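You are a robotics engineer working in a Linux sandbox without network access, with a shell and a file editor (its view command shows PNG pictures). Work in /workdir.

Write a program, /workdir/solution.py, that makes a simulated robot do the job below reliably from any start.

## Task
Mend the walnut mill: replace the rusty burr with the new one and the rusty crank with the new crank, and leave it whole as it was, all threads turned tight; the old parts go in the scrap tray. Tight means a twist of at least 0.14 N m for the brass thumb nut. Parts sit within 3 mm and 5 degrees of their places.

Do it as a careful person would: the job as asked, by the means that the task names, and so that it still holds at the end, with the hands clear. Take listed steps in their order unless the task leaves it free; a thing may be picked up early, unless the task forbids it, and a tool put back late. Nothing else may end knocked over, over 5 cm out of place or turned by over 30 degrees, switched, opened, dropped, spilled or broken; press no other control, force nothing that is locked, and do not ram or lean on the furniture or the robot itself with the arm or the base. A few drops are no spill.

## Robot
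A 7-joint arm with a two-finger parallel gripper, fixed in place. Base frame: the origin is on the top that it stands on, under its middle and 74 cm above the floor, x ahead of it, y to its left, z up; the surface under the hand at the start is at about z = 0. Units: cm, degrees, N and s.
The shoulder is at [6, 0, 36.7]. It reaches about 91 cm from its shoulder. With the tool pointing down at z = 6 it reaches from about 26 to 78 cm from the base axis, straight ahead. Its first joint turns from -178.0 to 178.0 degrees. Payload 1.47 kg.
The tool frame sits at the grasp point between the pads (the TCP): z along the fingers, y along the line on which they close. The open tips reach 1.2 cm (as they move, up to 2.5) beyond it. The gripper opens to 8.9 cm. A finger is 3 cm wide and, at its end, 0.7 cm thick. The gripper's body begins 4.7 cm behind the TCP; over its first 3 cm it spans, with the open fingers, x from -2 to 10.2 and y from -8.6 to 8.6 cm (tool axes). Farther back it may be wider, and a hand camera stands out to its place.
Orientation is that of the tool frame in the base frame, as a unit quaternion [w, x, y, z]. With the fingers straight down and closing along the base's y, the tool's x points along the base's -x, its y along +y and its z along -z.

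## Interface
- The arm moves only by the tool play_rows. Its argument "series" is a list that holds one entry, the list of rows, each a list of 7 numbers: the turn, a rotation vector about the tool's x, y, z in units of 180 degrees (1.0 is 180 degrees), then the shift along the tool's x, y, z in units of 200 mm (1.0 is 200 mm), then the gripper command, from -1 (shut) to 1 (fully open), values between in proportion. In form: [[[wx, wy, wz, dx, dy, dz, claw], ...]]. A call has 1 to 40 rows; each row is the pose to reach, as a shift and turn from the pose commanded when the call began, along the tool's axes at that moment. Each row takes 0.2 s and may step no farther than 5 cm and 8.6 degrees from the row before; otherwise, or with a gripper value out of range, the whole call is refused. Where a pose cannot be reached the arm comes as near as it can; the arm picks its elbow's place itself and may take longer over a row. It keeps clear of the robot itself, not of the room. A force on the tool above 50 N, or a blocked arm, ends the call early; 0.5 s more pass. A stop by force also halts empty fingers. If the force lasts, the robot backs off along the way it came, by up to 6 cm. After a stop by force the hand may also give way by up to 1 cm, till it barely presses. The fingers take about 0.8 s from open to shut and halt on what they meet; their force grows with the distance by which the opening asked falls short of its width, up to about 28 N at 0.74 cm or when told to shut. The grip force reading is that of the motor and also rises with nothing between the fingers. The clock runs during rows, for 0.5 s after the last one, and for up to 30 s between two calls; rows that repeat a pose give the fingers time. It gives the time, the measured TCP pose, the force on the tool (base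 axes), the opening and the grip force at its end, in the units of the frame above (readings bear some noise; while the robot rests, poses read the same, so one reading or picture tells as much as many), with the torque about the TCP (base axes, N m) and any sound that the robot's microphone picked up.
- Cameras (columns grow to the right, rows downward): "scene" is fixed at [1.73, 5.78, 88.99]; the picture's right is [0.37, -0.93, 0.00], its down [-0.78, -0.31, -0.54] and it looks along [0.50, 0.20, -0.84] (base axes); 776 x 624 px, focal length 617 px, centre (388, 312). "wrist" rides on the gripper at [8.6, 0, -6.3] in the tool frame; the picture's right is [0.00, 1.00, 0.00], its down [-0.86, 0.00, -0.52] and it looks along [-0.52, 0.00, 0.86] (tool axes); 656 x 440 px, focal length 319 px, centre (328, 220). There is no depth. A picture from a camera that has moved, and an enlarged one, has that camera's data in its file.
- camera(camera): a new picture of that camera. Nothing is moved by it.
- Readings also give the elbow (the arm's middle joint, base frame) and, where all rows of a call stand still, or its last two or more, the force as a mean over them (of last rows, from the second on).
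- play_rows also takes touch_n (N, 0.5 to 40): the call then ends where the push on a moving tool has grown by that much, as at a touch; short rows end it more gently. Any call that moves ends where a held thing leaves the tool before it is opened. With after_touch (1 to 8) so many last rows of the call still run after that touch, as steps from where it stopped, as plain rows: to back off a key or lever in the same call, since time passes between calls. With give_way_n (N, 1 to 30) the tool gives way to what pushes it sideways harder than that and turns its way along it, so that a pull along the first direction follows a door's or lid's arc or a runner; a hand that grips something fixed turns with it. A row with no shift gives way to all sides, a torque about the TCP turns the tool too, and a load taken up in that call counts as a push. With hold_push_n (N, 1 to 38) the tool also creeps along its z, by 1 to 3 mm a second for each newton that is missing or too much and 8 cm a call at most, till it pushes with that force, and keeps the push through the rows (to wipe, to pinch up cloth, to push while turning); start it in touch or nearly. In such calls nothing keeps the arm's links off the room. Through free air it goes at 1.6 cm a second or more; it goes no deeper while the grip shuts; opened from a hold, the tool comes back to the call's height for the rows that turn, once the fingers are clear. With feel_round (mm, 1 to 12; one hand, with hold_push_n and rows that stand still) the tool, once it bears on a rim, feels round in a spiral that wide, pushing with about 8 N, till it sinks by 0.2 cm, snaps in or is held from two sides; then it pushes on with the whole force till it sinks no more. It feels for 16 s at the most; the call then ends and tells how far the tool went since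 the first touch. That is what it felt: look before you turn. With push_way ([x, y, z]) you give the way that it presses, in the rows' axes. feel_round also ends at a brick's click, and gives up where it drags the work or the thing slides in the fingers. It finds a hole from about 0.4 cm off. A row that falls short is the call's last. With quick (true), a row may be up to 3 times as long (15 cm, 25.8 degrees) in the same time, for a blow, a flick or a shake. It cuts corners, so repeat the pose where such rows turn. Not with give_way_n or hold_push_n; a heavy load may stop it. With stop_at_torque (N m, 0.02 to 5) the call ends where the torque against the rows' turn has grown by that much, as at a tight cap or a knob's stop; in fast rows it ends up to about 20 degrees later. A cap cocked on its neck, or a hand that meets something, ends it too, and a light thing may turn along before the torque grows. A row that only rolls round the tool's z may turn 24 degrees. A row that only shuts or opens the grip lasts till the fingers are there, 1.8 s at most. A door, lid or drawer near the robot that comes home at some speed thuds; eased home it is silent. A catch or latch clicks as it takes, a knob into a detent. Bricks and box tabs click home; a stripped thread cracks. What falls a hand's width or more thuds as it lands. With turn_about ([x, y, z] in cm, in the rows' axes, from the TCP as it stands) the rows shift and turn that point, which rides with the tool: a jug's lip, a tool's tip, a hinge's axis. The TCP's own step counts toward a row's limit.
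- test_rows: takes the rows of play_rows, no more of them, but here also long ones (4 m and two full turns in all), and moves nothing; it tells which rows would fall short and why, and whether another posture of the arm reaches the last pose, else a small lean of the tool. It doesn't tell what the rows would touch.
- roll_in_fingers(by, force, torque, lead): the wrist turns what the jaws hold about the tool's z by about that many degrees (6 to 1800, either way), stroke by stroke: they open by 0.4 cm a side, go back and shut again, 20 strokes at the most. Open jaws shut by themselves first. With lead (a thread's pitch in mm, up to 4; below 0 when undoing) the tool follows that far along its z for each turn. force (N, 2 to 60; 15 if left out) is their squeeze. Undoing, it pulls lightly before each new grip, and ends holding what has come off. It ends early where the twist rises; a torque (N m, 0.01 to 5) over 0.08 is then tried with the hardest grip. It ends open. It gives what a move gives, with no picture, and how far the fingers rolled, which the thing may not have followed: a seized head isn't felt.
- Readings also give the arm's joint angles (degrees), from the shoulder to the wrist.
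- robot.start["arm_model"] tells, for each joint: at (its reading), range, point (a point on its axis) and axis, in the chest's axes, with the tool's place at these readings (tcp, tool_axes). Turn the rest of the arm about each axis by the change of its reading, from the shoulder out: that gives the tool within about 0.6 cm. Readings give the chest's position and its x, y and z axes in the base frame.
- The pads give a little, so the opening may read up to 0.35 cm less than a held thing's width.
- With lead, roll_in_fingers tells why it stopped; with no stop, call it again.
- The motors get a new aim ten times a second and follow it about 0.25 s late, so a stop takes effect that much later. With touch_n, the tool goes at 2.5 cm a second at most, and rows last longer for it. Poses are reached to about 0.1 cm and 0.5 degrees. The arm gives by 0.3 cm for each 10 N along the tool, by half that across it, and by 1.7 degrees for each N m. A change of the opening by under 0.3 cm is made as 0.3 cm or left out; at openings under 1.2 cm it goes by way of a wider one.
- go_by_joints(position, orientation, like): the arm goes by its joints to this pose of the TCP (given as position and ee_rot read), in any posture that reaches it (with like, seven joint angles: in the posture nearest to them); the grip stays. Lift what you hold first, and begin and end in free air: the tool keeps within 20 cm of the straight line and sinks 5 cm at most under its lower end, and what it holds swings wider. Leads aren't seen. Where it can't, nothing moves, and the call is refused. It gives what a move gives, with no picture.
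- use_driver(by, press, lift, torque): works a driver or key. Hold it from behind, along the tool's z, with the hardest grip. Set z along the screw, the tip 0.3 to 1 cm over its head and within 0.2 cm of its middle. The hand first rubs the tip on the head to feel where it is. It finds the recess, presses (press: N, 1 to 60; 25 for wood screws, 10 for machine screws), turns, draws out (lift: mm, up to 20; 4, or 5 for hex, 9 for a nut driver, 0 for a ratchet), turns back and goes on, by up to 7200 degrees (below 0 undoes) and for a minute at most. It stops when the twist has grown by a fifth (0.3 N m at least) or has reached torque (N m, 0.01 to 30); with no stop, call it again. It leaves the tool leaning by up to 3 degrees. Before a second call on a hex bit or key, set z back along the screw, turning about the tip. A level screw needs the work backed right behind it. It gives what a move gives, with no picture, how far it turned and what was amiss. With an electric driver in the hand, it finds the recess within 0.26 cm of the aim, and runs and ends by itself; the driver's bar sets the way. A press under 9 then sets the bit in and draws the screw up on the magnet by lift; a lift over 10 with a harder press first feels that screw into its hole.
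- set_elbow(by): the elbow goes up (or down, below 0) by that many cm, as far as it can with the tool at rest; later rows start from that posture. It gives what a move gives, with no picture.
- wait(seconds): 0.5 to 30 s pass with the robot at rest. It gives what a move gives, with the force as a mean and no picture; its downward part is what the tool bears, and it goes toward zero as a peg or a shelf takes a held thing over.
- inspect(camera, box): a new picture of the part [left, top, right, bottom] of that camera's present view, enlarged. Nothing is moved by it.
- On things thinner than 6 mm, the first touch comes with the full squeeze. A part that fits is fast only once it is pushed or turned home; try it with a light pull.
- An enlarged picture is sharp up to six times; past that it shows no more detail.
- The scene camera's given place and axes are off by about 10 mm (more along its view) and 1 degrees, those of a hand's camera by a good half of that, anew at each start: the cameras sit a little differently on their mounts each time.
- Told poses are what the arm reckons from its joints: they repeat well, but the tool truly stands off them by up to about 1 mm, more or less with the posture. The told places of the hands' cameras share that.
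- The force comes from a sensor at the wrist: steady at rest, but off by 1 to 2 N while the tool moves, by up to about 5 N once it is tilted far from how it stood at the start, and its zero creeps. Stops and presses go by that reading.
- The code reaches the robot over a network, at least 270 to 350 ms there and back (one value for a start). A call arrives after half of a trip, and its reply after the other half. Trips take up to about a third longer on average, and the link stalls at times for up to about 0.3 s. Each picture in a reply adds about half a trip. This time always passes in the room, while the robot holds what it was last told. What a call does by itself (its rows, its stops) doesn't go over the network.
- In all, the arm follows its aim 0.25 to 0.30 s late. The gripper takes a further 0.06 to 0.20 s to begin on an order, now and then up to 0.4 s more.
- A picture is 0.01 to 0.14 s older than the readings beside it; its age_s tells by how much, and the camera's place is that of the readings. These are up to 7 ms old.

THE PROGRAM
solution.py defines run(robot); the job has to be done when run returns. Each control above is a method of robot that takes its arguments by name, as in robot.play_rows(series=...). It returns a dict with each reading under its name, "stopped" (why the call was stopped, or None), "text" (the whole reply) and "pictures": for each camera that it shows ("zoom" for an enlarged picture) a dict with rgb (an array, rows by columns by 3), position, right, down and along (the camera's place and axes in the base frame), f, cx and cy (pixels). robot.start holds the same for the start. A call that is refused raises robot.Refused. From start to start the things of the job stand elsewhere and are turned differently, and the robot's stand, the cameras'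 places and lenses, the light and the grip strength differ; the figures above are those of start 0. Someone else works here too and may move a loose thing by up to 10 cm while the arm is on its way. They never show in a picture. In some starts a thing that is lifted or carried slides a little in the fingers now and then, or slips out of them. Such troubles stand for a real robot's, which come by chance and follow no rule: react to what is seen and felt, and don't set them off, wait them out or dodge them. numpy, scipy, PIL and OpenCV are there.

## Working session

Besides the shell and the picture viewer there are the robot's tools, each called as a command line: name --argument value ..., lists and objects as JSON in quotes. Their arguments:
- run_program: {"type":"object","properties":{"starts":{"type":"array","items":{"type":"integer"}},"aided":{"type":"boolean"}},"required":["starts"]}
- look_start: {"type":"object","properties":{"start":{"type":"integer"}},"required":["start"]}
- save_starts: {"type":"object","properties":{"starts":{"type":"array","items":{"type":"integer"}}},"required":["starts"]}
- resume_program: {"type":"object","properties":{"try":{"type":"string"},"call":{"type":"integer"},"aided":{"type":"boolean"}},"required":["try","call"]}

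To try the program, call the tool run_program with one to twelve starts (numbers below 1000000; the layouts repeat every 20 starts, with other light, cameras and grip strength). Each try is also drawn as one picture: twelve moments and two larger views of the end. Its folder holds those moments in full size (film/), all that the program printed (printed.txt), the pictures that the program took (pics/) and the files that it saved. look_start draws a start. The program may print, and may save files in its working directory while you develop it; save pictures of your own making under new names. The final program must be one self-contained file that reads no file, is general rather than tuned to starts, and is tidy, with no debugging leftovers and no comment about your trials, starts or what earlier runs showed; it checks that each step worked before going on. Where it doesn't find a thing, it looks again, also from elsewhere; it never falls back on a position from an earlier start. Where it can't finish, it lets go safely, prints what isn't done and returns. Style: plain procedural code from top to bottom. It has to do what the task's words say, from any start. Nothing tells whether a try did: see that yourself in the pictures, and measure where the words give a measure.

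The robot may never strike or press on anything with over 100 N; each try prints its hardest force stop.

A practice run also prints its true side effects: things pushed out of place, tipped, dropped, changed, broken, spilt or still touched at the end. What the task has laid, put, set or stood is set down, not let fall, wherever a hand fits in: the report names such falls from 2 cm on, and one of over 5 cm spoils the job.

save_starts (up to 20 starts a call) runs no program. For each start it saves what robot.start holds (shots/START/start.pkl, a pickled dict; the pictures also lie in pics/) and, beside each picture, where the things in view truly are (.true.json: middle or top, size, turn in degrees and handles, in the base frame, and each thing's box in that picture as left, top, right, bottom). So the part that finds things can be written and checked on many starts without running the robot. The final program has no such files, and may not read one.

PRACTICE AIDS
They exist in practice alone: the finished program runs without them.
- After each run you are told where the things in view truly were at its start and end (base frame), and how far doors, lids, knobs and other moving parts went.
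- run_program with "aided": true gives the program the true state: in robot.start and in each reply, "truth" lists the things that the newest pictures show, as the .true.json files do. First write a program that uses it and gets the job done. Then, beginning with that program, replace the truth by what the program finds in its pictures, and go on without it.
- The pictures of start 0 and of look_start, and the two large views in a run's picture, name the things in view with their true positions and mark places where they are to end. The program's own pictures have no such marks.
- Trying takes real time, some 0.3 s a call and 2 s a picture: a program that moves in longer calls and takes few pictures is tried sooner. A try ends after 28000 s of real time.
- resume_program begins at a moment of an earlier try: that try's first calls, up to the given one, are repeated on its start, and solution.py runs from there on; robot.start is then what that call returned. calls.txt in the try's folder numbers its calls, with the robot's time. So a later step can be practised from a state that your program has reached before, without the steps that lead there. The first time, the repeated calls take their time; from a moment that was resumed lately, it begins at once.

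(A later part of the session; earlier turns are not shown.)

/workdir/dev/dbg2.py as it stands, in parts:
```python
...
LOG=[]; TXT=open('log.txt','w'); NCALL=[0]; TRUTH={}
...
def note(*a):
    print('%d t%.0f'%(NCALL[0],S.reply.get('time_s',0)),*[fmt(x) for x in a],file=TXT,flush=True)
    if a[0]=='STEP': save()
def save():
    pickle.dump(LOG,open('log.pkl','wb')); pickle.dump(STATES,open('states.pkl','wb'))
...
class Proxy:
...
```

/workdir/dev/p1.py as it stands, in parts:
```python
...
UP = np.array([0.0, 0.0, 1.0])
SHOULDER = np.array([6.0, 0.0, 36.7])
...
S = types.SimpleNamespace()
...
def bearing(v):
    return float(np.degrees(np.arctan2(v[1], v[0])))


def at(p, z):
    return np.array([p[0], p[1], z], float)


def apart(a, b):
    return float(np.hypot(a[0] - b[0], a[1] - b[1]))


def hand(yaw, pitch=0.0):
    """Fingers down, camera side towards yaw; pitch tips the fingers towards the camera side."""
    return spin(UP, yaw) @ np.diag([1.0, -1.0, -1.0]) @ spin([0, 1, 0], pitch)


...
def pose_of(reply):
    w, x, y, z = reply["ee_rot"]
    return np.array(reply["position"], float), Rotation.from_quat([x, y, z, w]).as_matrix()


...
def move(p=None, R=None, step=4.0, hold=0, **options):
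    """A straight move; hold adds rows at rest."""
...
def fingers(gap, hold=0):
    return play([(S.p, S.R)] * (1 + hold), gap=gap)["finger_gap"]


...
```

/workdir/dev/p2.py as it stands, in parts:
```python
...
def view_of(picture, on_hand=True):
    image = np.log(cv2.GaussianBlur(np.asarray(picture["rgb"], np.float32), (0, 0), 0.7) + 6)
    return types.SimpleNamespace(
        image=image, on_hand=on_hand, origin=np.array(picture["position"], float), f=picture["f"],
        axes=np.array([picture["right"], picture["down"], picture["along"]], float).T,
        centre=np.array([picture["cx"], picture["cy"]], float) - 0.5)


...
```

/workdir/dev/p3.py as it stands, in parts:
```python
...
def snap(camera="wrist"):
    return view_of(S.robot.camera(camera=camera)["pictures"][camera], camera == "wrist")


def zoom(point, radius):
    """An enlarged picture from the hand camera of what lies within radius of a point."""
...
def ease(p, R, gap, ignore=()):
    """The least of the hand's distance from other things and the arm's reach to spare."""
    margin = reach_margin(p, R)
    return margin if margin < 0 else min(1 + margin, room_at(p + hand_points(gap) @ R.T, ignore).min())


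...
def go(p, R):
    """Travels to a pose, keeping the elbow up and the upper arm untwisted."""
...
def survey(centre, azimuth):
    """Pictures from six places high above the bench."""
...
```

```bash
cd /workdir; sed -n 421,900p dev/p3.py
```

```text
def remove_nut():
    S.gap = OPENING["nut"]
    go(at(S.mill, 21), hand(bearing(S.mill - SHOULDER) - 145))
    move(at(S.mill, NUT_TOP + 3.2))
    if touch(NUT_TOP + 1.0, force=4, step=0.3):
        raise Trouble("the fingers do not get round the nut")
    S.weightless = move(hold=3)["mean force"][2]
    for count in range(14):
        if not take_hold("nut", "nut", at(S.mill, S.p[2] - 1.0), spin(UP, bearing(S.R[:, 0]))):
            raise Trouble("could not take hold of the nut")
        stroke(290)
        if count >= 3 and not on_thread():
            move(S.p + 2 * UP, step=0.5)
            S.places["rusty crank"] = at(S.mill, SHOULDER_TOP + 1.1), S.yaw
            return set_down(*free_spot(all_round("nut", [0])[::3], HEIGHT["nut"]))
        let_go()
        stroke(-290)
    raise Trouble("the nut does not come off")


def start_nut():
    """Brings the nut onto the spindle and gives it a first turn; tells whether the thread has taken it."""
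    Q = spin(UP, bearing(S.mill - SHOULDER) + 145)
    p, R = carrying(at(S.mill, SPINDLE_TOP + HEIGHT["nut"]), Q)
    go(p + 2 * UP, R)
    S.weightless = move(hold=3)["mean force"][2]
    move(p + 0.6 * UP, R, step=0.5, hold=1)
    if not has_slid() and touch(p[2] - 0.7, step=0.1):
        note("nut touches", S.p - p, S.reply["force"])
        move(at(S.p, S.reply["position"][2] - 0.08))
        stroke(-290, 12)
        if on_thread():
            return True
    move(S.p + 2 * UP, step=0.5)
    return False


def tighten():
    """Turns the nut down, stroke by stroke, until it bears the twist at rest."""
    top = at(S.mill, SPINDLE_TOP + HEIGHT["nut"] - 0.1)
    for _ in range(16):
        let_go()
        move(at(S.mill, top[2] + 1.0), hand(bearing(S.R[:, 0])))
        stroke(145 - wrap(bearing(S.R[:, 0]) - bearing(S.mill - SHOULDER)))
        idle = move(hold=2)["moment"][2]
        if not take_hold("nut", "nut", top, np.eye(3)):
            raise Trouble("could not take hold of the nut")
        if stroke(-260, 12, stop_at_torque=0.12)["stopped"]:
            twists = []
            while len(twists) < 32 and max(twists, default=0) < TWIST + 0.08:
                twists.append(stroke(-1.3, hold=1)["moment"][2] - idle)
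            note("twist", np.array(twists), top[2])
            if np.mean(twists[-3:]) > TWIST or twists[-1] > TWIST + 0.08:
                return top[2]
        else:
            top[2] -= PITCH * 260 / 360
    raise Trouble("the nut does not get tight")


def fit_the_nut():
    grips = all_round("nut", [0])
    for _ in range(5):
        if not pick_up("nut", grips):
            raise Trouble("the nut lies where the hand cannot get at it")
        if start_nut():
            break
        set_down(*free_spot(grips, HEIGHT["nut"]))
    else:
        raise Trouble("the nut does not take the thread")
    height = tighten()
    let_go()
    move(S.p + 5 * UP, step=1.5)
    if height > NUT_TOP + 0.35:
        raise Trouble("the nut binds before it is down on the crank")


# ---------------------------------------------------------------- the steps

def look_round():
    """Finds the mill, the tray and the new parts, and maps the free room."""
    scene = view_of(S.robot.start["pictures"]["scene"], on_hand=False)
    aim = scene.origin + scene.axes[:, 2] * (12 - scene.origin[2]) / scene.axes[2, 2]
    S.azimuth = bearing(aim - SHOULDER)
    S.lookout = at(SHOULDER + np.clip(apart(aim, SHOULDER), 36, 44) * way(S.azimuth), 45)
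    move(at(S.p, S.lookout[2]))
    move(S.lookout)
    unfold(S.lookout, hand(S.azimuth, 31))
    views = survey(S.lookout, S.azimuth)
    measure_wood(views)
    score, guess, _ = find_nut_on_mill(views, S.lookout)[0]
    if score < 0.3:
        raise Trouble("the mill is nowhere to be seen")
    outward, close = bearing(guess - SHOULDER), []
    swing(at(guess, 38), hand(outward))
    for z, turn, aside in [(32, 0, 0), (32, 0, 10), (32, 0, -10), (32, 120, 0), (22, 120, 0), (22, 0, 0), (22, -120, 0), (32, -120, 0)]:
        swing(at(guess, z) + aside * way(outward + 90), hand(outward + turn))
        close.append(zoom(guess, 3.0 if z < 25 else 4.2))
        if z > 25 and not aside:
            views.append(snap())
    S.mill = calibrate(close, guess)
    if S.mill is None:
        raise Trouble("the nut on the mill cannot be made out")
    S.yaw, _ = crank_direction(views[6:] + close, S.mill)
    _, middle, yaw = find_tray(views, S.mill, 50)[0]
    S.places = {"mill": (S.mill, S.yaw), "tray": (middle, yaw)}
    known = [(*S.mill[:2], 9, 1)] + [(*(middle + a * way(yaw))[:2], 9, 1) for a in (-4, 0, 4)]
    map_room(views, known)
    for name in ("new burr", "new crank"):
        _, p, yaw = search(name, views, S.mill, 50)[0]
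        S.places[name] = at(p, HEIGHT[kind_of(name)]), yaw
    map_room(views, known + posts_of("new crank"))
    S.places["rusty crank"] = at(S.mill, SHOULDER_TOP + 1.1), S.yaw
    note("survey", S.mount, S.places)


def remove_crank():
    go(at(S.mill, 27), hand(S.yaw + 180 * (abs(wrap(S.yaw - bearing(S.mill - SHOULDER))) > 90)))
    yaw, share = crank_direction([zoom(at(S.mill + 3 * way(S.yaw), 14), 6)], S.mill - 0.5 * UP)
    note("old crank", yaw, share)
    S.places["rusty crank"] = at(S.mill + 0.1 * way(yaw), 14.55), yaw
    grips = [("hub sides", turn, pitch) for turn in (0, 180) for pitch in (0, 10, -10, 20, -20, 30)]
    take_off_mill("rusty crank", grips, spin(UP, yaw) @ spin([0, 1, 0], SAG))
    scrap()


def remove_burr():
    S.places["rusty burr"] = at(S.mill, BURR_TOP), 0
    outward = bearing(S.mill - SHOULDER)
    take_off_mill("rusty burr", [("shaft", outward, pitch) for pitch in (0, 12, -12, 24, -20)], None)
    scrap()


def measure_square():
    """The middle and the yaw of the square on the seated burr, seen from two sides."""
    seated, views = at(S.mill, BURR_TOP), []
    for turn in (-70, 70):
        yaw = bearing(S.mill - SHOULDER) + turn
        go(at(S.mill - 4 * way(yaw), 20), hand(yaw))
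        views.append(zoom(seated, 2.2))
    edges = np.vstack([circle(1.1, -0.9), square(1.4, 0)])
    p, R, share = fit_edges(views, edges, seated, spin(UP, square_yaw(views, seated)), [0.2, 0.2, 0.3, 0, 0, 0], (0.15, 0.08, 0.05))
    note("burr seated", p - seated, wrap(bearing(R[:, 0]) - S.yaw, 90), share)
    if share < 0.45 or abs(p[2] - BURR_TOP) > 0.3:
        raise Trouble("the new burr is not to be seen on its seat")
    return p, S.yaw + wrap(bearing(R[:, 0]) - S.yaw, 90)


def fit_the_burr():
    grips, seated = all_round("shaft", [0, 10, -10, 20, -20]), at(S.mill, BURR_TOP)
    for _ in range(5):
        if not pick_up("new burr", grips):
            raise Trouble("the new burr stands where the hand cannot get at it")
        yaw = min(S.yaw + 1.5 + np.arange(0, 360, 90), key=lambda y: abs(polar(*carrying(seated, spin(UP, y)))[3]))
        go(*carrying(at(S.mill, SPINDLE_TOP + HEIGHT["burr"] + 1.5), spin(UP, yaw)))
        if lower_onto(S.mill, yaw, SPINDLE_TOP, BURR_TOP - HEIGHT["burr"], 0.15):
            break
        set_down(*free_spot(grips[::15], HEIGHT["burr"]))
    else:
        raise Trouble("the new burr does not go down the spindle")
    for last in (False, False, True):
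        move(at(S.p, S.reply["position"][2] + 0.05))
        let_go()
        move(at(S.p, 20), step=1.5)
        S.square = measure_square()
        error = S.square[1] - S.yaw - 1.5
        if abs(error) < 2.1 or last:
            break
        p, R = grip_pose("new burr", ("shaft", bearing(S.R[:, 0]), 0), (seated, 0))
        move(at(p, 20), R)
        if touch(p[2], force=4, step=0.3) or not take_hold("new burr", "shaft", seated, np.eye(3)):
            raise Trouble("could not take hold of the new burr to turn it")
        stroke(-error, 6)


def hang_crank(yaw):
    """Lets go of the seated crank so that it rests on the hopper's rim and bears against the square."""
    pivot = at(held_pose()[0] + 1.1 * way(yaw), SHOULDER_TOP)
    offset, turn = S.held.offset, S.held.turn

    def hanging(tilt, out, up):
        Q = spin(UP, yaw) @ spin([0, 1, 0], tilt)
        R = Q @ turn.T
        return pivot + Q @ [out - 1.1, 0, 1.1] + up * UP - R @ offset, R

    play([hanging(0, 0, 0), hanging(4, 0, 0)] + [hanging(SAG, -0.1, 0)] * 4)
    let_go()
    for _ in range(3):
        # One finger presses on the arm and draws it outwards as the hand opens; the other never rubs the hub.
        move(*hanging(SAG, -0.1, -0.3), step=0.1, hold=1, gap=OPENING["hub ends"])
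        play([hanging(SAG, -0.1, -0.4)] * 4, gap=4.8)
        move(S.p + 0.7 * UP, step=0.05, hold=2)
        hub, Q = at(S.square[0], SHOULDER_TOP + 1.3), spin(UP, yaw) @ spin([0, 1, 0], SAG)
        p, R, share = fit_edges([zoom(hub + 2.5 * way(yaw), 5)], crank_edges(), hub, Q, [0.3, 0.3, 0.3, 3, 5, 5])
        note("crank hangs", p - hub, Rotation.from_matrix(R).as_euler("ZYX", degrees=True), share)
        if R[2, 0] > -np.sin(np.radians(SAG + 2)):
            break
    move(S.p + 4 * UP, step=0.5)
    S.places["new crank"] = hub, yaw


def fit_the_crank():
    ends = [("hub ends", turn, 0) for turn in (90, -90)]
    middle, yaw = S.square
    for _ in range(6):
        if pick_up("new crank", ends):
            go(*carrying(at(middle, SPINDLE_TOP + 1.1 + 1.5), spin(UP, yaw)))
            if lower_onto(middle, yaw, BURR_TOP, SHOULDER_TOP, 0.12):
                return hang_crank(yaw)
            move(S.p + 1.5 * UP, step=0.5)
        elif not pick_up("new crank", all_round("knob", [0, 10, -10, 20, -20])):
            raise Trouble("the new crank lies where the hand cannot get at it")
        set_down(*free_spot(ends, HEIGHT["crank"]))
    raise Trouble("the new crank does not go onto the burr's square")


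def set_crank_straight():
    """Tightening drags the crank round; turns it back by its knob to where the old one pointed."""
    hub, outward = at(S.mill, SHOULDER_TOP + 1.1), bearing(S.mill - SHOULDER)
    for _ in range(4):
        go(at(S.mill, 25), hand(S.yaw + 180 * (abs(wrap(S.yaw - outward)) > 90)))
        view = zoom(hub + 3 * way(S.yaw), 6)
        yaws = S.yaw + np.arange(-30, 30.1, 1)
        yaw = yaws[contrast([view], crank_edges(hole=False), [(hub, spin(UP, y)) for y in yaws], 0.08).argmax()]
        _, R, share = fit_edges([view], crank_edges(hole=False), hub, spin(UP, yaw), [0, 0.05, 0, 0, 0, 3], (0.12, 0.07))
        yaw = S.yaw + wrap(bearing(R[:, 0]) - S.yaw)
        note("end yaw", yaw - S.yaw, share)
        if share < 0.5:
            raise Trouble("the new crank is not to be seen on the mill")
        if abs(yaw - S.yaw) < 1.8:
            return
        S.places["new crank"] = hub, yaw
        grip = max(all_round("knob", [0, 15, -15, 30]), key=lambda g: grip_worth("new crank", g))
        p, R = grip_pose("new crank", grip)
        S.gap = OPENING["knob"]
        go(p + 5 * UP, R)
        if touch(p[2], force=4, step=0.3) or not take_hold("new crank", "knob", hub, spin(UP, yaw)):
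            raise Trouble("could not take hold of the new crank's knob")
        move(*grip_pose("new crank", grip, (hub, S.yaw)), step=0.2, hold=2)
        let_go()
        move(S.p + 5 * UP, step=1.5)
    raise Trouble("the new crank does not keep its angle")


def run(robot):
    S.robot, S.reply, S.held, S.gap, S.mount = robot, robot.start, None, 8.9, np.zeros(6)
    S.p, S.R = pose_of(robot.start)
    S.eye = view_of(robot.start["pictures"]["wrist"])
    S.eye.origin, S.eye.axes = S.R.T @ (S.eye.origin - S.p), S.R.T @ S.eye.axes
    for step in (look_round, remove_nut, remove_crank, remove_burr, fit_the_burr, fit_the_crank, fit_the_nut, set_crank_straight):
        note("STEP", step.__name__)
        try:
            step()
        except Trouble as trouble:
            print("Not done:", step.__name__, trouble)
            snap()
            snap("scene")
            return
    move(S.p + 8 * UP)
    note("DONE")
```

```bash
cd /workdir; cat dev/dbg2.py; echo ------; cat dev/drop.py; echo ------; cat dev/e12.py; echo ------; cat dev/off.py; echo -----; cat dev/ld.py; echo ----; cat dev/rs.py; cat dev/mk.sh; cat dev/sm.sh; ls runs | tail -20; nproc; free -g
```

```text
import pickle, copy, sys, traceback
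np.set_printoptions(precision=2,suppress=True,linewidth=250)
LOG=[]; TXT=open('log.txt','w'); NCALL=[0]; TRUTH={}
def fmt(a): return '%.2f'%a if isinstance(a,(float,np.floating)) else str(a)
def note(*a):
    print('%d t%.0f'%(NCALL[0],S.reply.get('time_s',0)),*[fmt(x) for x in a],file=TXT,flush=True)
    if a[0]=='STEP': save()
def save():
    pickle.dump(LOG,open('log.pkl','wb')); pickle.dump(STATES,open('states.pkl','wb'))
STATES={}
def state():
    d={k:copy.deepcopy(v) for k,v in vars(S).items() if k not in('robot','room','eye','dbg','reply','views','seen')}
    d['eye']={k:v for k,v in vars(S.eye).items() if k!='image'}
    if hasattr(S,'room') and STATES.get('roomid')!=id(S.room): STATES['roomid']=id(S.room); STATES['heights']=(S.room==0).sum(2).astype(np.uint8)
    d['position']=S.reply['position']
    return d
class Proxy:
    def __init__(s,r): s.r=r; s.start=r.start; s.Refused=r.Refused
    def __getattr__(s,n):
        def call(**k):
            if hasattr(S,'eye'): STATES[NCALL[0]]=state()
            out=getattr(s.r,n)(**k); NCALL[0]+=1
            who=[f.name for f in traceback.extract_stack()[-6:-1]]
            if n in('camera','inspect'):
                pic=list(out['pictures'].values())[0]; p,R=pose_of(S.reply)
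                LOG.append(dict(name=who[-2],who=who,call=NCALL[0],pic={k:v for k,v in pic.items() if k!='rgb'},png=cv2.imencode('.png',np.asarray(pic['rgb']))[1],truth=out.get('truth'),p=p,R=R,gap=S.reply['finger_gap'],mount=S.mount.copy(),held=copy.deepcopy(vars(S.held)) if S.held else None,wood=getattr(S,'wood',None),places=copy.deepcopy(getattr(S,'places',None))))
                for t in out.get('truth') or []:
                    o=TRUTH.get(t['name']); key=lambda t:(t.get('centre') or t.get('top'),t['yaw'],t.get('tilt'))
                    if o and key(o)!=key(t): print('      T',NCALL[0],t['name'],*key(t),file=TXT,flush=True)
                    TRUTH[t['name']]=t
                    if S.held and t['name']=={'nut':'brass thumb nut'}.get(S.held.name,S.held.name):
                        q,Q=held_pose(); c={'nut':[0,0,-0.95],'burr':[0,0,-4.35],'crank':[4.05,0,1.15]}[kind_of(S.held.name)]
                        print('      H',NCALL[0],S.held.name,R.T@(np.array(t['centre'])-q-Q@c),'tilt',t.get('tilt'),'exp %.0f'%np.degrees(np.arccos(min(1,Q[2,2]))),'yaw %.0f'%wrap(t['yaw']-bearing(Q[:,0])),file=TXT,flush=True)
            else:
                p,R=pose_of(out) if 'position' in out else (0,np.eye(3))
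                print(NCALL[0],n,'/'.join(who[-4:-1]),'t',out.get('time_s'),p,Rotation.from_matrix(R@np.diag([1,-1,-1])).as_euler('ZYX',degrees=True).round(1),'F',out.get('force'),'M',out.get('moment'),'gap',out.get('finger_gap'),np.round(out.get('joint angles',[])).astype(int).tolist(),out['stopped'] or '',file=MOV,flush=True)
                if out['stopped'] and not any(w in out['stopped'] for w in('as was asked','torque')): note('STOPPED',out['stopped'])
                if S.held and n=='play_rows' and 'go' in who[-2:] and not out['stopped']: S.reply=out; s.camera(camera='wrist')
            return out
        return call
MOV=open('moves.txt','w')
_run=run
def run(robot):
    try: _run(Proxy(robot))
    finally: save()

def restore(robot):
    import base64,zlib
    opts=pickle.loads(zlib.decompress(base64.b64decode(STATE)))
    d=min(opts,key=lambda d:np.linalg.norm(np.array(d['position'])-robot.start['position']))
    vars(S).update(d); S.robot=Proxy(robot); S.reply=robot.start
    S.eye=types.SimpleNamespace(**d['eye'],image=np.zeros((440,656,3),np.float32))
    S.room=ndimage.distance_transform_edt(np.arange(60)>=d['heights'][...,None])
    NCALL[0]=d['call']
------

# practice only: let the held part fall at a random row of its carry
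import random
DROP=dict(armed=None,rng=None)
_play=play
def play(poses,gap=None,**options):
    a=DROP['armed']
    if a and S.held and S.held.name==a['name'] and not options and S.p[2]>a.get('minz',0):
        who=[f.name for f in traceback.extract_stack()[-5:-1]]
        if 'travel' in who[-1:] and len(poses)>3:
            k=min(len(poses)-1,int(a['frac']*len(poses))); DROP['armed']=None
            rows=[[*map(float,Rotation.from_matrix(S.R.T@R).as_rotvec()/np.pi),*map(float,S.R.T@(p-S.p)/20),-1. if i<k-2 else (S.held.width+1.5)/4.45-1] for i,(p,R) in enumerate(poses[:k+2][:40])]
            held,S.held=S.held,None
            S.reply=S.robot.play_rows(series=[rows]); S.p,S.R=poses[:k+2][:40][-1]
            _play([(S.p,S.R)],gap=0); S.held=held
            note('DROPPED',held.name,k,len(poses),S.p)
            raise Dropped(f"the {held.name} slipped out of the fingers")
    return _play(poses,gap,**options)
------
def wide(): return survey(S.lookout,S.azimuth)
def near(c,turn): 
    return zoom(c,8)
def collect(name):
    tn={'nut':'brass thumb nut'}.get(name,name)
    S.held=None; fingers(4.5); move(at(S.p,max(S.p[2],30)))
    go(S.lookout,hand(S.azimuth,31)); LOG.append(dict(LOG[-1],name='mark',part=name)); wide()
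    out=bearing(S.mill-SHOULDER)
    for turn in(0,120,-120):
        go(at(S.mill,32),hand(out+turn)); snap()
    t=TRUTH[tn]; c=np.array(t['centre']); note('FELL',name,c,t['yaw'],t['tilt'],'from mill',apart(c,S.mill))
    out=bearing(c-SHOULDER)
    for turn in(0,120,-120):
        R=hand(out+turn)
        for z in np.arange(c[2]+18,45,4):
            if ease(at(c,z),R,4.5)>2: break
        else: continue
        try: go(at(c,z),R); near(c,turn)
        except Trouble: pass
def run(robot):
    robot=Proxy(robot)
    S.robot, S.reply, S.held, S.gap, S.mount = robot, robot.start, None, 8.9, np.zeros(6)
    S.p, S.R = pose_of(robot.start)
    S.eye = view_of(robot.start["pictures"]["wrist"])
    S.eye.origin, S.eye.axes = S.R.T @ (S.eye.origin - S.p), S.R.T @ S.eye.axes
    rng=random.Random(int(robot.start['pictures']['scene']['rgb'].sum()))
    look_round()
    for name,step in(('nut',remove_nut),('rusty crank',remove_crank),('rusty burr',remove_burr),('new burr',fit_the_burr),('new crank',fit_the_crank)):
        DROP['armed']=dict(name=name,frac=rng.random())
        if name=='new crank' and not hasattr(S,'square'): S.square=at(S.mill,BURR_TOP),S.yaw
        try: step()
        except Dropped: collect(name)
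        except Trouble as t: note('TROUBLE',t); break
        finally: save()
------
from data import *
import time
NUT_TOP=16.3; SHOULDER_TOP=13.3
exec(open('/workdir/dev/p1.py').read()); exec(open('/workdir/dev/p2.py').read())
def setup(k):
    L=load(runname(k)); T=truths(L)
    for e in L: e['v']=view_of(e['pic'],e['name']!='scene')
    S.mount=np.zeros(6)
    rows=[e['v'] for e in L if e['name']=='row']
    measure_wood(rows)
    return L,T,rows
def V(L,*names): return [e['v'] for e in L if e['name'] in names]
def overlay(e,items,crop=None,size=330):
    im=e['pic']['rgb'].copy(); v=e['v']; allu=[]
    for edges,p,R,col in items: allu.append(project(v,p+edges[:,:3]@R.T))
    U=np.vstack(allu); c=(U.max(0)+U.min(0))/2; h=(U.max(0)-U.min(0)).max()*0.65
    k=size/(2*h); A=np.array([[k,0,-k*(c[0]-h)],[0,k,-k*(c[1]-h)]])
    im=cv2.warpAffine(im,A,(size,size),flags=cv2.INTER_CUBIC)
    for u,(_,_,_,col) in zip(allu,items):
        for x in u: cv2.circle(im,tuple(int(round(a)) for a in A@[x[0],x[1],1]),1,col,-1)
    return im
def world(k):
    L,T,rows=setup(k); S.mount,nut=pickle.load(open('/workdir/dev/mounts.pkl','rb'))[k]; S.mill=nut; y=T['rusty crank']['yaw']; t=T['new crank']
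    S.places={'mill':(nut,y),'tray':(np.array(T['scrap']['top']),T['scrap']['yaw']),'new burr':(at(T['new burr']['centre'],8.7),T['new burr']['yaw']),'new crank':(at(t['centre']-4.05*way(t['yaw']),1.1),t['yaw'])}
    known=[c for n in S.places for c in posts_of(n)]+[(*S.places['tray'][0][:2],7,3),(*nut[:2],8,3)]+[(*(S.places['tray'][0]+a*way(S.places['tray'][1]))[:2],8,3) for a in(-4,4)]
    map_room(V(L,'row','millfull'),known)
    return L,T
def runlog(run):
    L=load(run)
    for e in L: e['v']=view_of(e['pic'],e['pic']['f']>0 and abs(e['pic']['position'][2]-89)>8)
    S.mount=L[-1]['mount']; S.wood=L[-1]['wood']
    return L
def true(e,name):
    return ([t for t in e['truth'] or [] if t['name']==name] or [None])[0]
-----
import pickle,cv2,numpy as np,sys,glob
sys.path.insert(0,'/workdir/dev')
from mont import montage
def load(run):
    L=pickle.load(open(f'/workdir/runs/{run}/log.pkl','rb'))
    for e in L:
        e['pic']['rgb']=cv2.imdecode(e['png'],1)
        for k in ('position','right','down','along'): e['pic'][k]=np.array(e['pic'][k],float)
    return L
def truths(L):
    T={}
    for e in L:
        for t in e['truth'] or []: T.setdefault(t['name'],t)
    return T
if __name__=='__main__':
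    cols,scale,names=int(sys.argv[1]),float(sys.argv[2]),sys.argv[3].split(',')
    ims=[];lab=[]
    for r in sys.argv[4:]:
        r=r.rstrip('/').split('/')[-1]
        for e in load(r):
            if e['name'] in names: ims.append(e['pic']['rgb']); lab.append(r+' '+e['name'])
    montage(ims,'/workdir/dev/m1.png',cols,scale,lab)
----
# usage: rs.py run:call ...   -> dev/state.py
import sys,pickle,zlib,base64,os,re,types
sys.path.insert(0,'/workdir/dev')
from off import *
out=[]
for a in sys.argv[1:]:
    run,call=a.split(':'); call=int(call); f=f'/workdir/runs/{run}/states.pkl'
    if os.path.exists(f):
        D=pickle.load(open(f,'rb')); d=D[call]; d['heights']=D['heights']
    else:
        L=load(run); e=[e for e in L if e['call']<=call][-1]; w=[e for e in L if e['pic']['rgb'].shape[0]==440 and e['pic']['f']<400][0]
        eye=view_of(w['pic']); eye.origin,eye.axes=w['R'].T@(eye.origin-w['p']),w['R'].T@eye.axes
        line=[l for l in open(f'/workdir/runs/{run}/moves.txt') if l.startswith(f'{call} ')][0]
        pos,eul=[np.array(x.split(),float) for x in re.findall(r'\[([^\]]*)\]',line)[:2]]
        mill,yaw=e['places']['mill']
        sq=[l for l in open(f'/workdir/runs/{run}/log.txt') if 'burr seated' in l]
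        d=dict(eye={k:v for k,v in vars(eye).items() if k!='image'},mount=e['mount'],wood=e['wood'],places=e['places'],mill=mill,yaw=yaw,position=pos,p=pos,R=Rotation.from_euler('ZYX',eul,degrees=True).as_matrix()@np.diag([1,-1,-1]),gap=0,
            held=types.SimpleNamespace(**e['held']) if e['held'] else None,heights=np.zeros((121,121),np.uint8)+(np.arange(121)==0),corner=np.round(at(mill,0))-[60,60,0])
        if sq:
            m=re.search(r'\[([^\]]*)\] (\S+)',sq[0]); d['square']=at(mill,BURR_TOP)+np.array(m[1].split(),float),yaw+float(m[2])
    d['call']=call; out.append(d)
open('/workdir/dev/state.py','w').write('\nSTATE=%r\n'%base64.b64encode(zlib.compress(pickle.dumps(out))))
cd /workdir && cat dev/p1.py dev/p2.py dev/p3.py dev/dbg2.py $1 > solution.py && python3 -c "import ast;ast.parse(open('solution.py').read())"
# summary of runs: sm.sh 050
for d in /workdir/runs/$1_*; do echo "== $(basename $d) $(cat $d/printed.txt | tail -3)"; grep -E "$2" $d/log.txt | cut -c1-150; done
050_start14
050_start3
050_start4
051_start14
052_start0
052_start14
053_start0
054_start14
055_start0
055_start11
055_start16
055_start17
055_start19
055_start3
055_start4
055_start6
055_start7
055_start8
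056_start21
056_start26
2
               total        used        free      shared  buff/cache   available
Mem:               3           0           3           0           0           3
Swap:              0           0           0
```

View /workdir/start0/pics/000_scene.png

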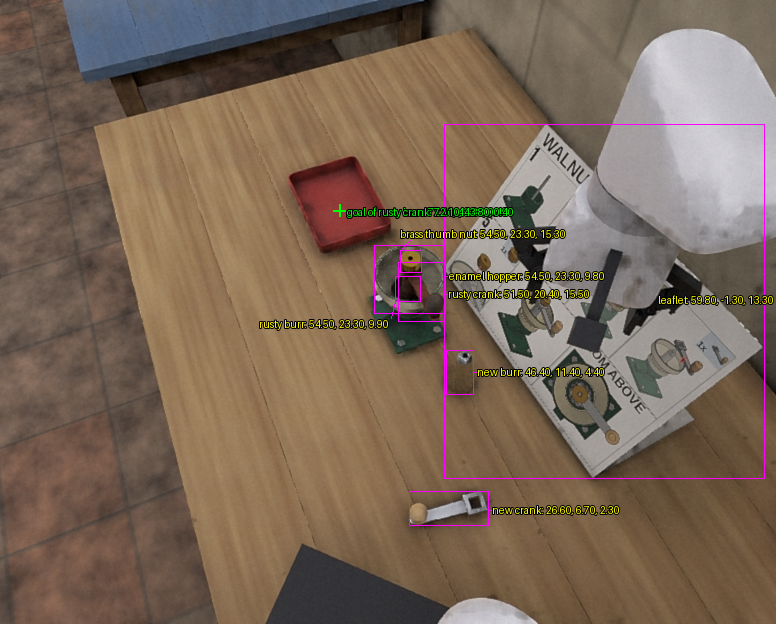

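```bash
cd /workdir/dev; cat mont.py; cat data.py; grep -E "FELL|DROPPED|TROUBLE" ../runs/056_*/log.txt; python3 ld.py 4 0.5 near 056_start21 056_start26
```

```text
import sys,json,numpy as np
from PIL import Image,ImageDraw
def montage(files,out,cols=2,scale=1.0,labels=None):
    ims=[Image.open(f).convert('RGB') if isinstance(f,str) else Image.fromarray(f) for f in files]
    ims=[i.resize((int(i.width*scale),int(i.height*scale)),Image.LANCZOS) for i in ims]
    w=max(i.width for i in ims);h=max(i.height for i in ims)
    rows=(len(ims)+cols-1)//cols
    M=Image.new('RGB',(w*cols,h*rows))
    for k,i in enumerate(ims):
        M.paste(i,((k%cols)*w,(k//cols)*h))
        if labels: ImageDraw.Draw(M).text(((k%cols)*w+3,(k//cols)*h+3),str(labels[k]),fill=(255,255,0))
    M.save(out)
if __name__=='__main__':
    montage(sys.argv[4:],sys.argv[1],int(sys.argv[2]),float(sys.argv[3]),[f[-28:] for f in sys.argv[4:]])
import sys; sys.path.insert(0,'/workdir/dev')
from ld import *
np.set_printoptions(precision=2,suppress=True,linewidth=170)
def runname(k): return ('042' if k<10 else '043')+'_start%d'%k
def proj(pic,P):
    d=np.array(P,float)-pic['position']; z=d@pic['along']
    return np.stack([pic['cx']+pic['f']*(d@pic['right'])/z,pic['cy']+pic['f']*(d@pic['down'])/z],-1)
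../runs/056_start21/log.txt:87 t183 DROPPED nut 15 21 [37.67 45.74 12.27]
../runs/056_start21/log.txt:114 t228 FELL nut [39.5 42.7  1. ] -54.00 0 from mill 9.82
../runs/056_start21/log.txt:136 t281 DROPPED rusty crank 26 30 [58.15 51.24 15.07]
../runs/056_start21/log.txt:163 t327 FELL rusty crank [60.8 46.   1. ] -88.00 161 from mill 20.88
../runs/056_start21/log.txt:174 t354 DROPPED rusty burr 1 13 [43.54 33.63 29.36]
../runs/056_start21/log.txt:202 t398 FELL rusty burr [43.9 34.   9.9] -90.00 0 from mill 0.16
../runs/056_start21/log.txt:224 t442 DROPPED new burr 8 15 [43.55 29.28 26.31]
../runs/056_start21/log.txt:250 t485 FELL new burr [42.  22.3  4.4] 107.00 0 from mill 11.71
../runs/056_start21/log.txt:282 t552 DROPPED new crank 5 15 [34.41 39.53 15.66]
../runs/056_start21/log.txt:304 t592 FELL new crank [28.5 42.7  1.3] -58.00 90 from mill 17.67
../runs/056_start26/log.txt:87 t181 DROPPED nut 15 21 [31.06 30.74 11.79]
../runs/056_start26/log.txt:114 t225 FELL nut [33.8 28.7  1. ] -54.00 0 from mill 13.45
../runs/056_start26/log.txt:139 t278 DROPPED rusty crank 3 14 [43.32 19.18 27.28]
../runs/056_start26/log.txt:166 t321 FELL rusty crank [15.3 14.1  2.3] 55.00 0 from mill 29.09
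../runs/056_start26/log.txt:177 t348 DROPPED rusty burr 0 13 [43.83 19.74 29.4 ]
../runs/056_start26/log.txt:205 t393 FELL rusty burr [43.9 19.8  9.9] -123.00 0 from mill 0.09
../runs/056_start26/log.txt:225 t434 DROPPED new burr 0 31 [51.28 12.44 14.67]
../runs/056_start26/log.txt:247 t474 FELL new burr [52.1 10.2  4.4] 125.00 0 from mill 12.63
../runs/056_start26/log.txt:272 t533 DROPPED new crank 7 28 [31.34  9.9  17.87]
../runs/056_start26/log.txt:298 t575 FELL new crank [24.   3.3  1.3] 112.00 90 from mill 25.76
```

View /workdir/dev/m1.png

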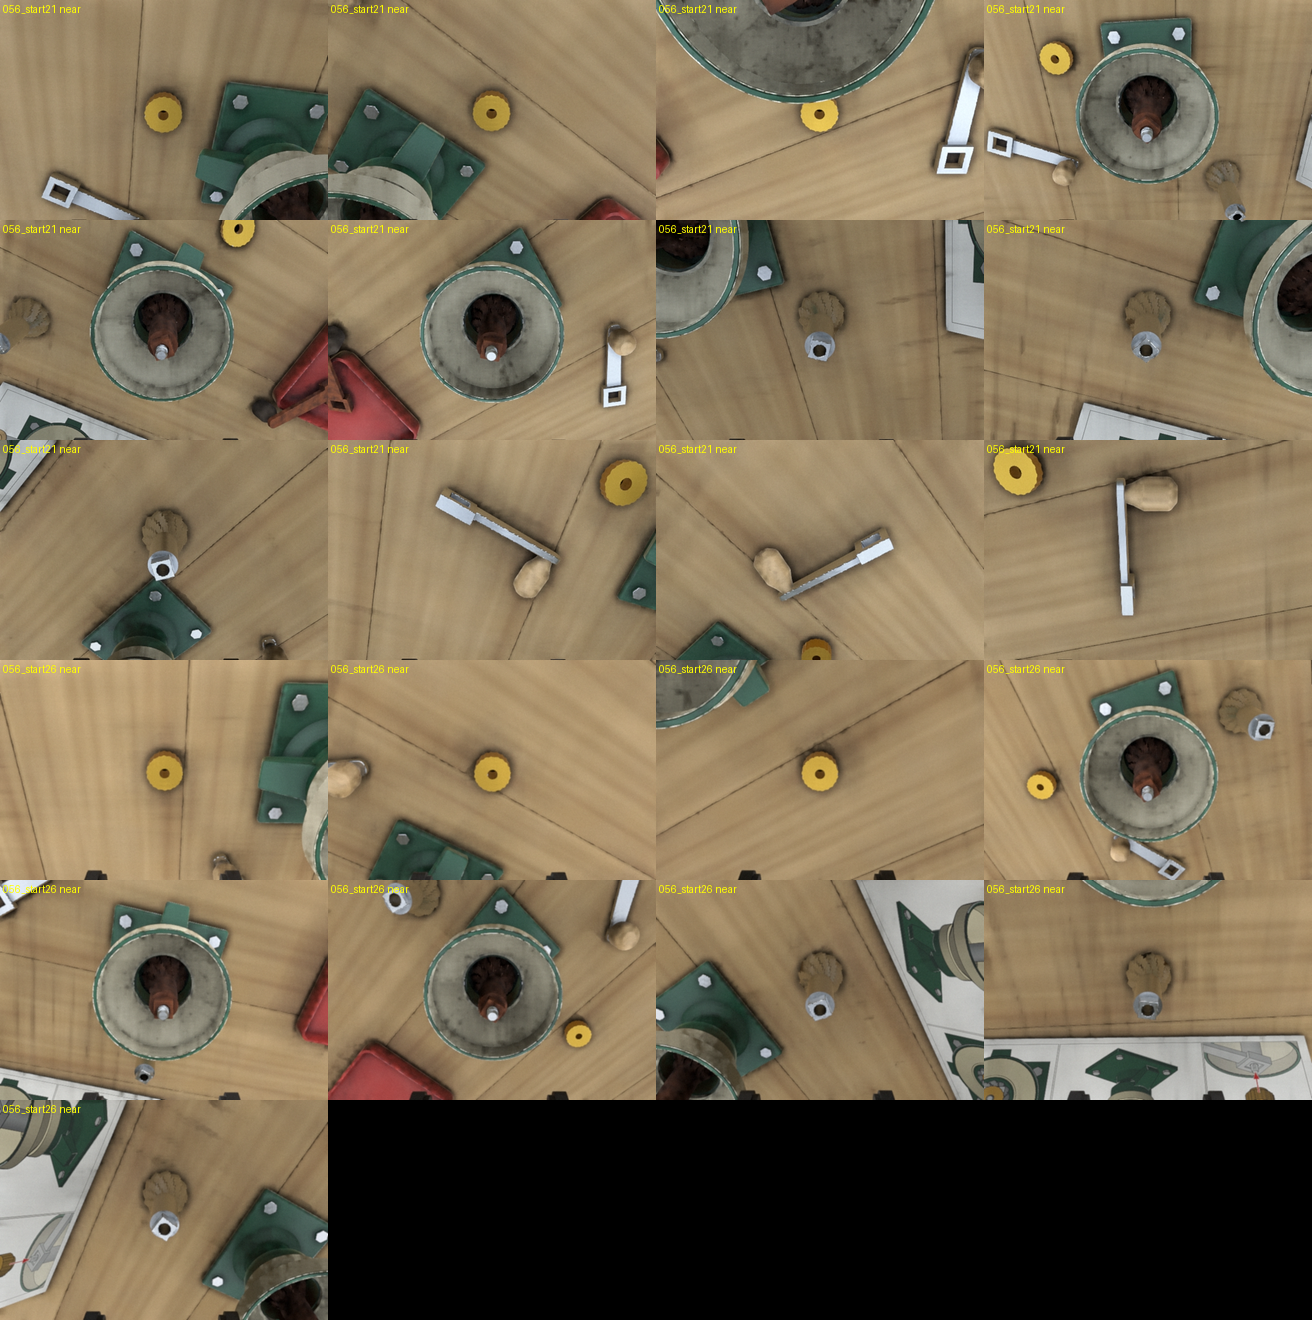

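```bash
cd /workdir; cat > dev/e13.py <<'EOF'
def wide(): return survey(S.lookout,S.azimuth)
def near(c,turn): 
    return zoom(c,8)
def collect(name):
    tn={'nut':'brass thumb nut'}.get(name,name)
    snap(); snap('scene')
    S.held=None; fingers(4.5); move(at(S.p,max(S.p[2],30)))
    go(S.lookout,hand(S.azimuth,31)); LOG.append(dict(LOG[-1],name='mark',part=name)); wide()
    out=bearing(S.mill-SHOULDER)
    for turn in(0,120,-120):
        go(at(S.mill,32),hand(out+turn)); snap()
    t=TRUTH[tn]; c=np.array(t['centre']); note('FELL',name,c,t['yaw'],t['tilt'],'from mill',apart(c,S.mill))
    out=bearing(c-SHOULDER)
    for turn in(0,120,-120):
        R=hand(out+turn)
        for z in np.arange(c[2]+18,45,4):
            if ease(at(c,z),R,4.5)>2: break
        else: continue
        try: go(at(c,z),R); near(c,turn)
        except Trouble: pass
def run(robot):
    robot=Proxy(robot)
    S.robot, S.reply, S.held, S.gap, S.mount = robot, robot.start, None, 8.9, np.zeros(6)
    S.p, S.R = pose_of(robot.start)
    S.eye = view_of(robot.start["pictures"]["wrist"])
    S.eye.origin, S.eye.axes = S.R.T @ (S.eye.origin - S.p), S.R.T @ S.eye.axes
    try:
        for step in (look_round, remove_nut, remove_crank, remove_burr, fit_the_burr, fit_the_crank, fit_the_nut, set_crank_straight):
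            note("STEP", step.__name__)
            try: step()
            except Dropped as t:
                print("Not done:", step.__name__, t); note('SLIPPED',S.held.name,S.p); collect(S.held.name); return
            except Trouble as t:
                print("Not done:", step.__name__, t); snap(); snap('scene'); return
        move(S.p + 8 * UP); note("DONE")
    finally: save()
EOF
sh dev/mk.sh dev/e13.py
```

```text
(no output)
```

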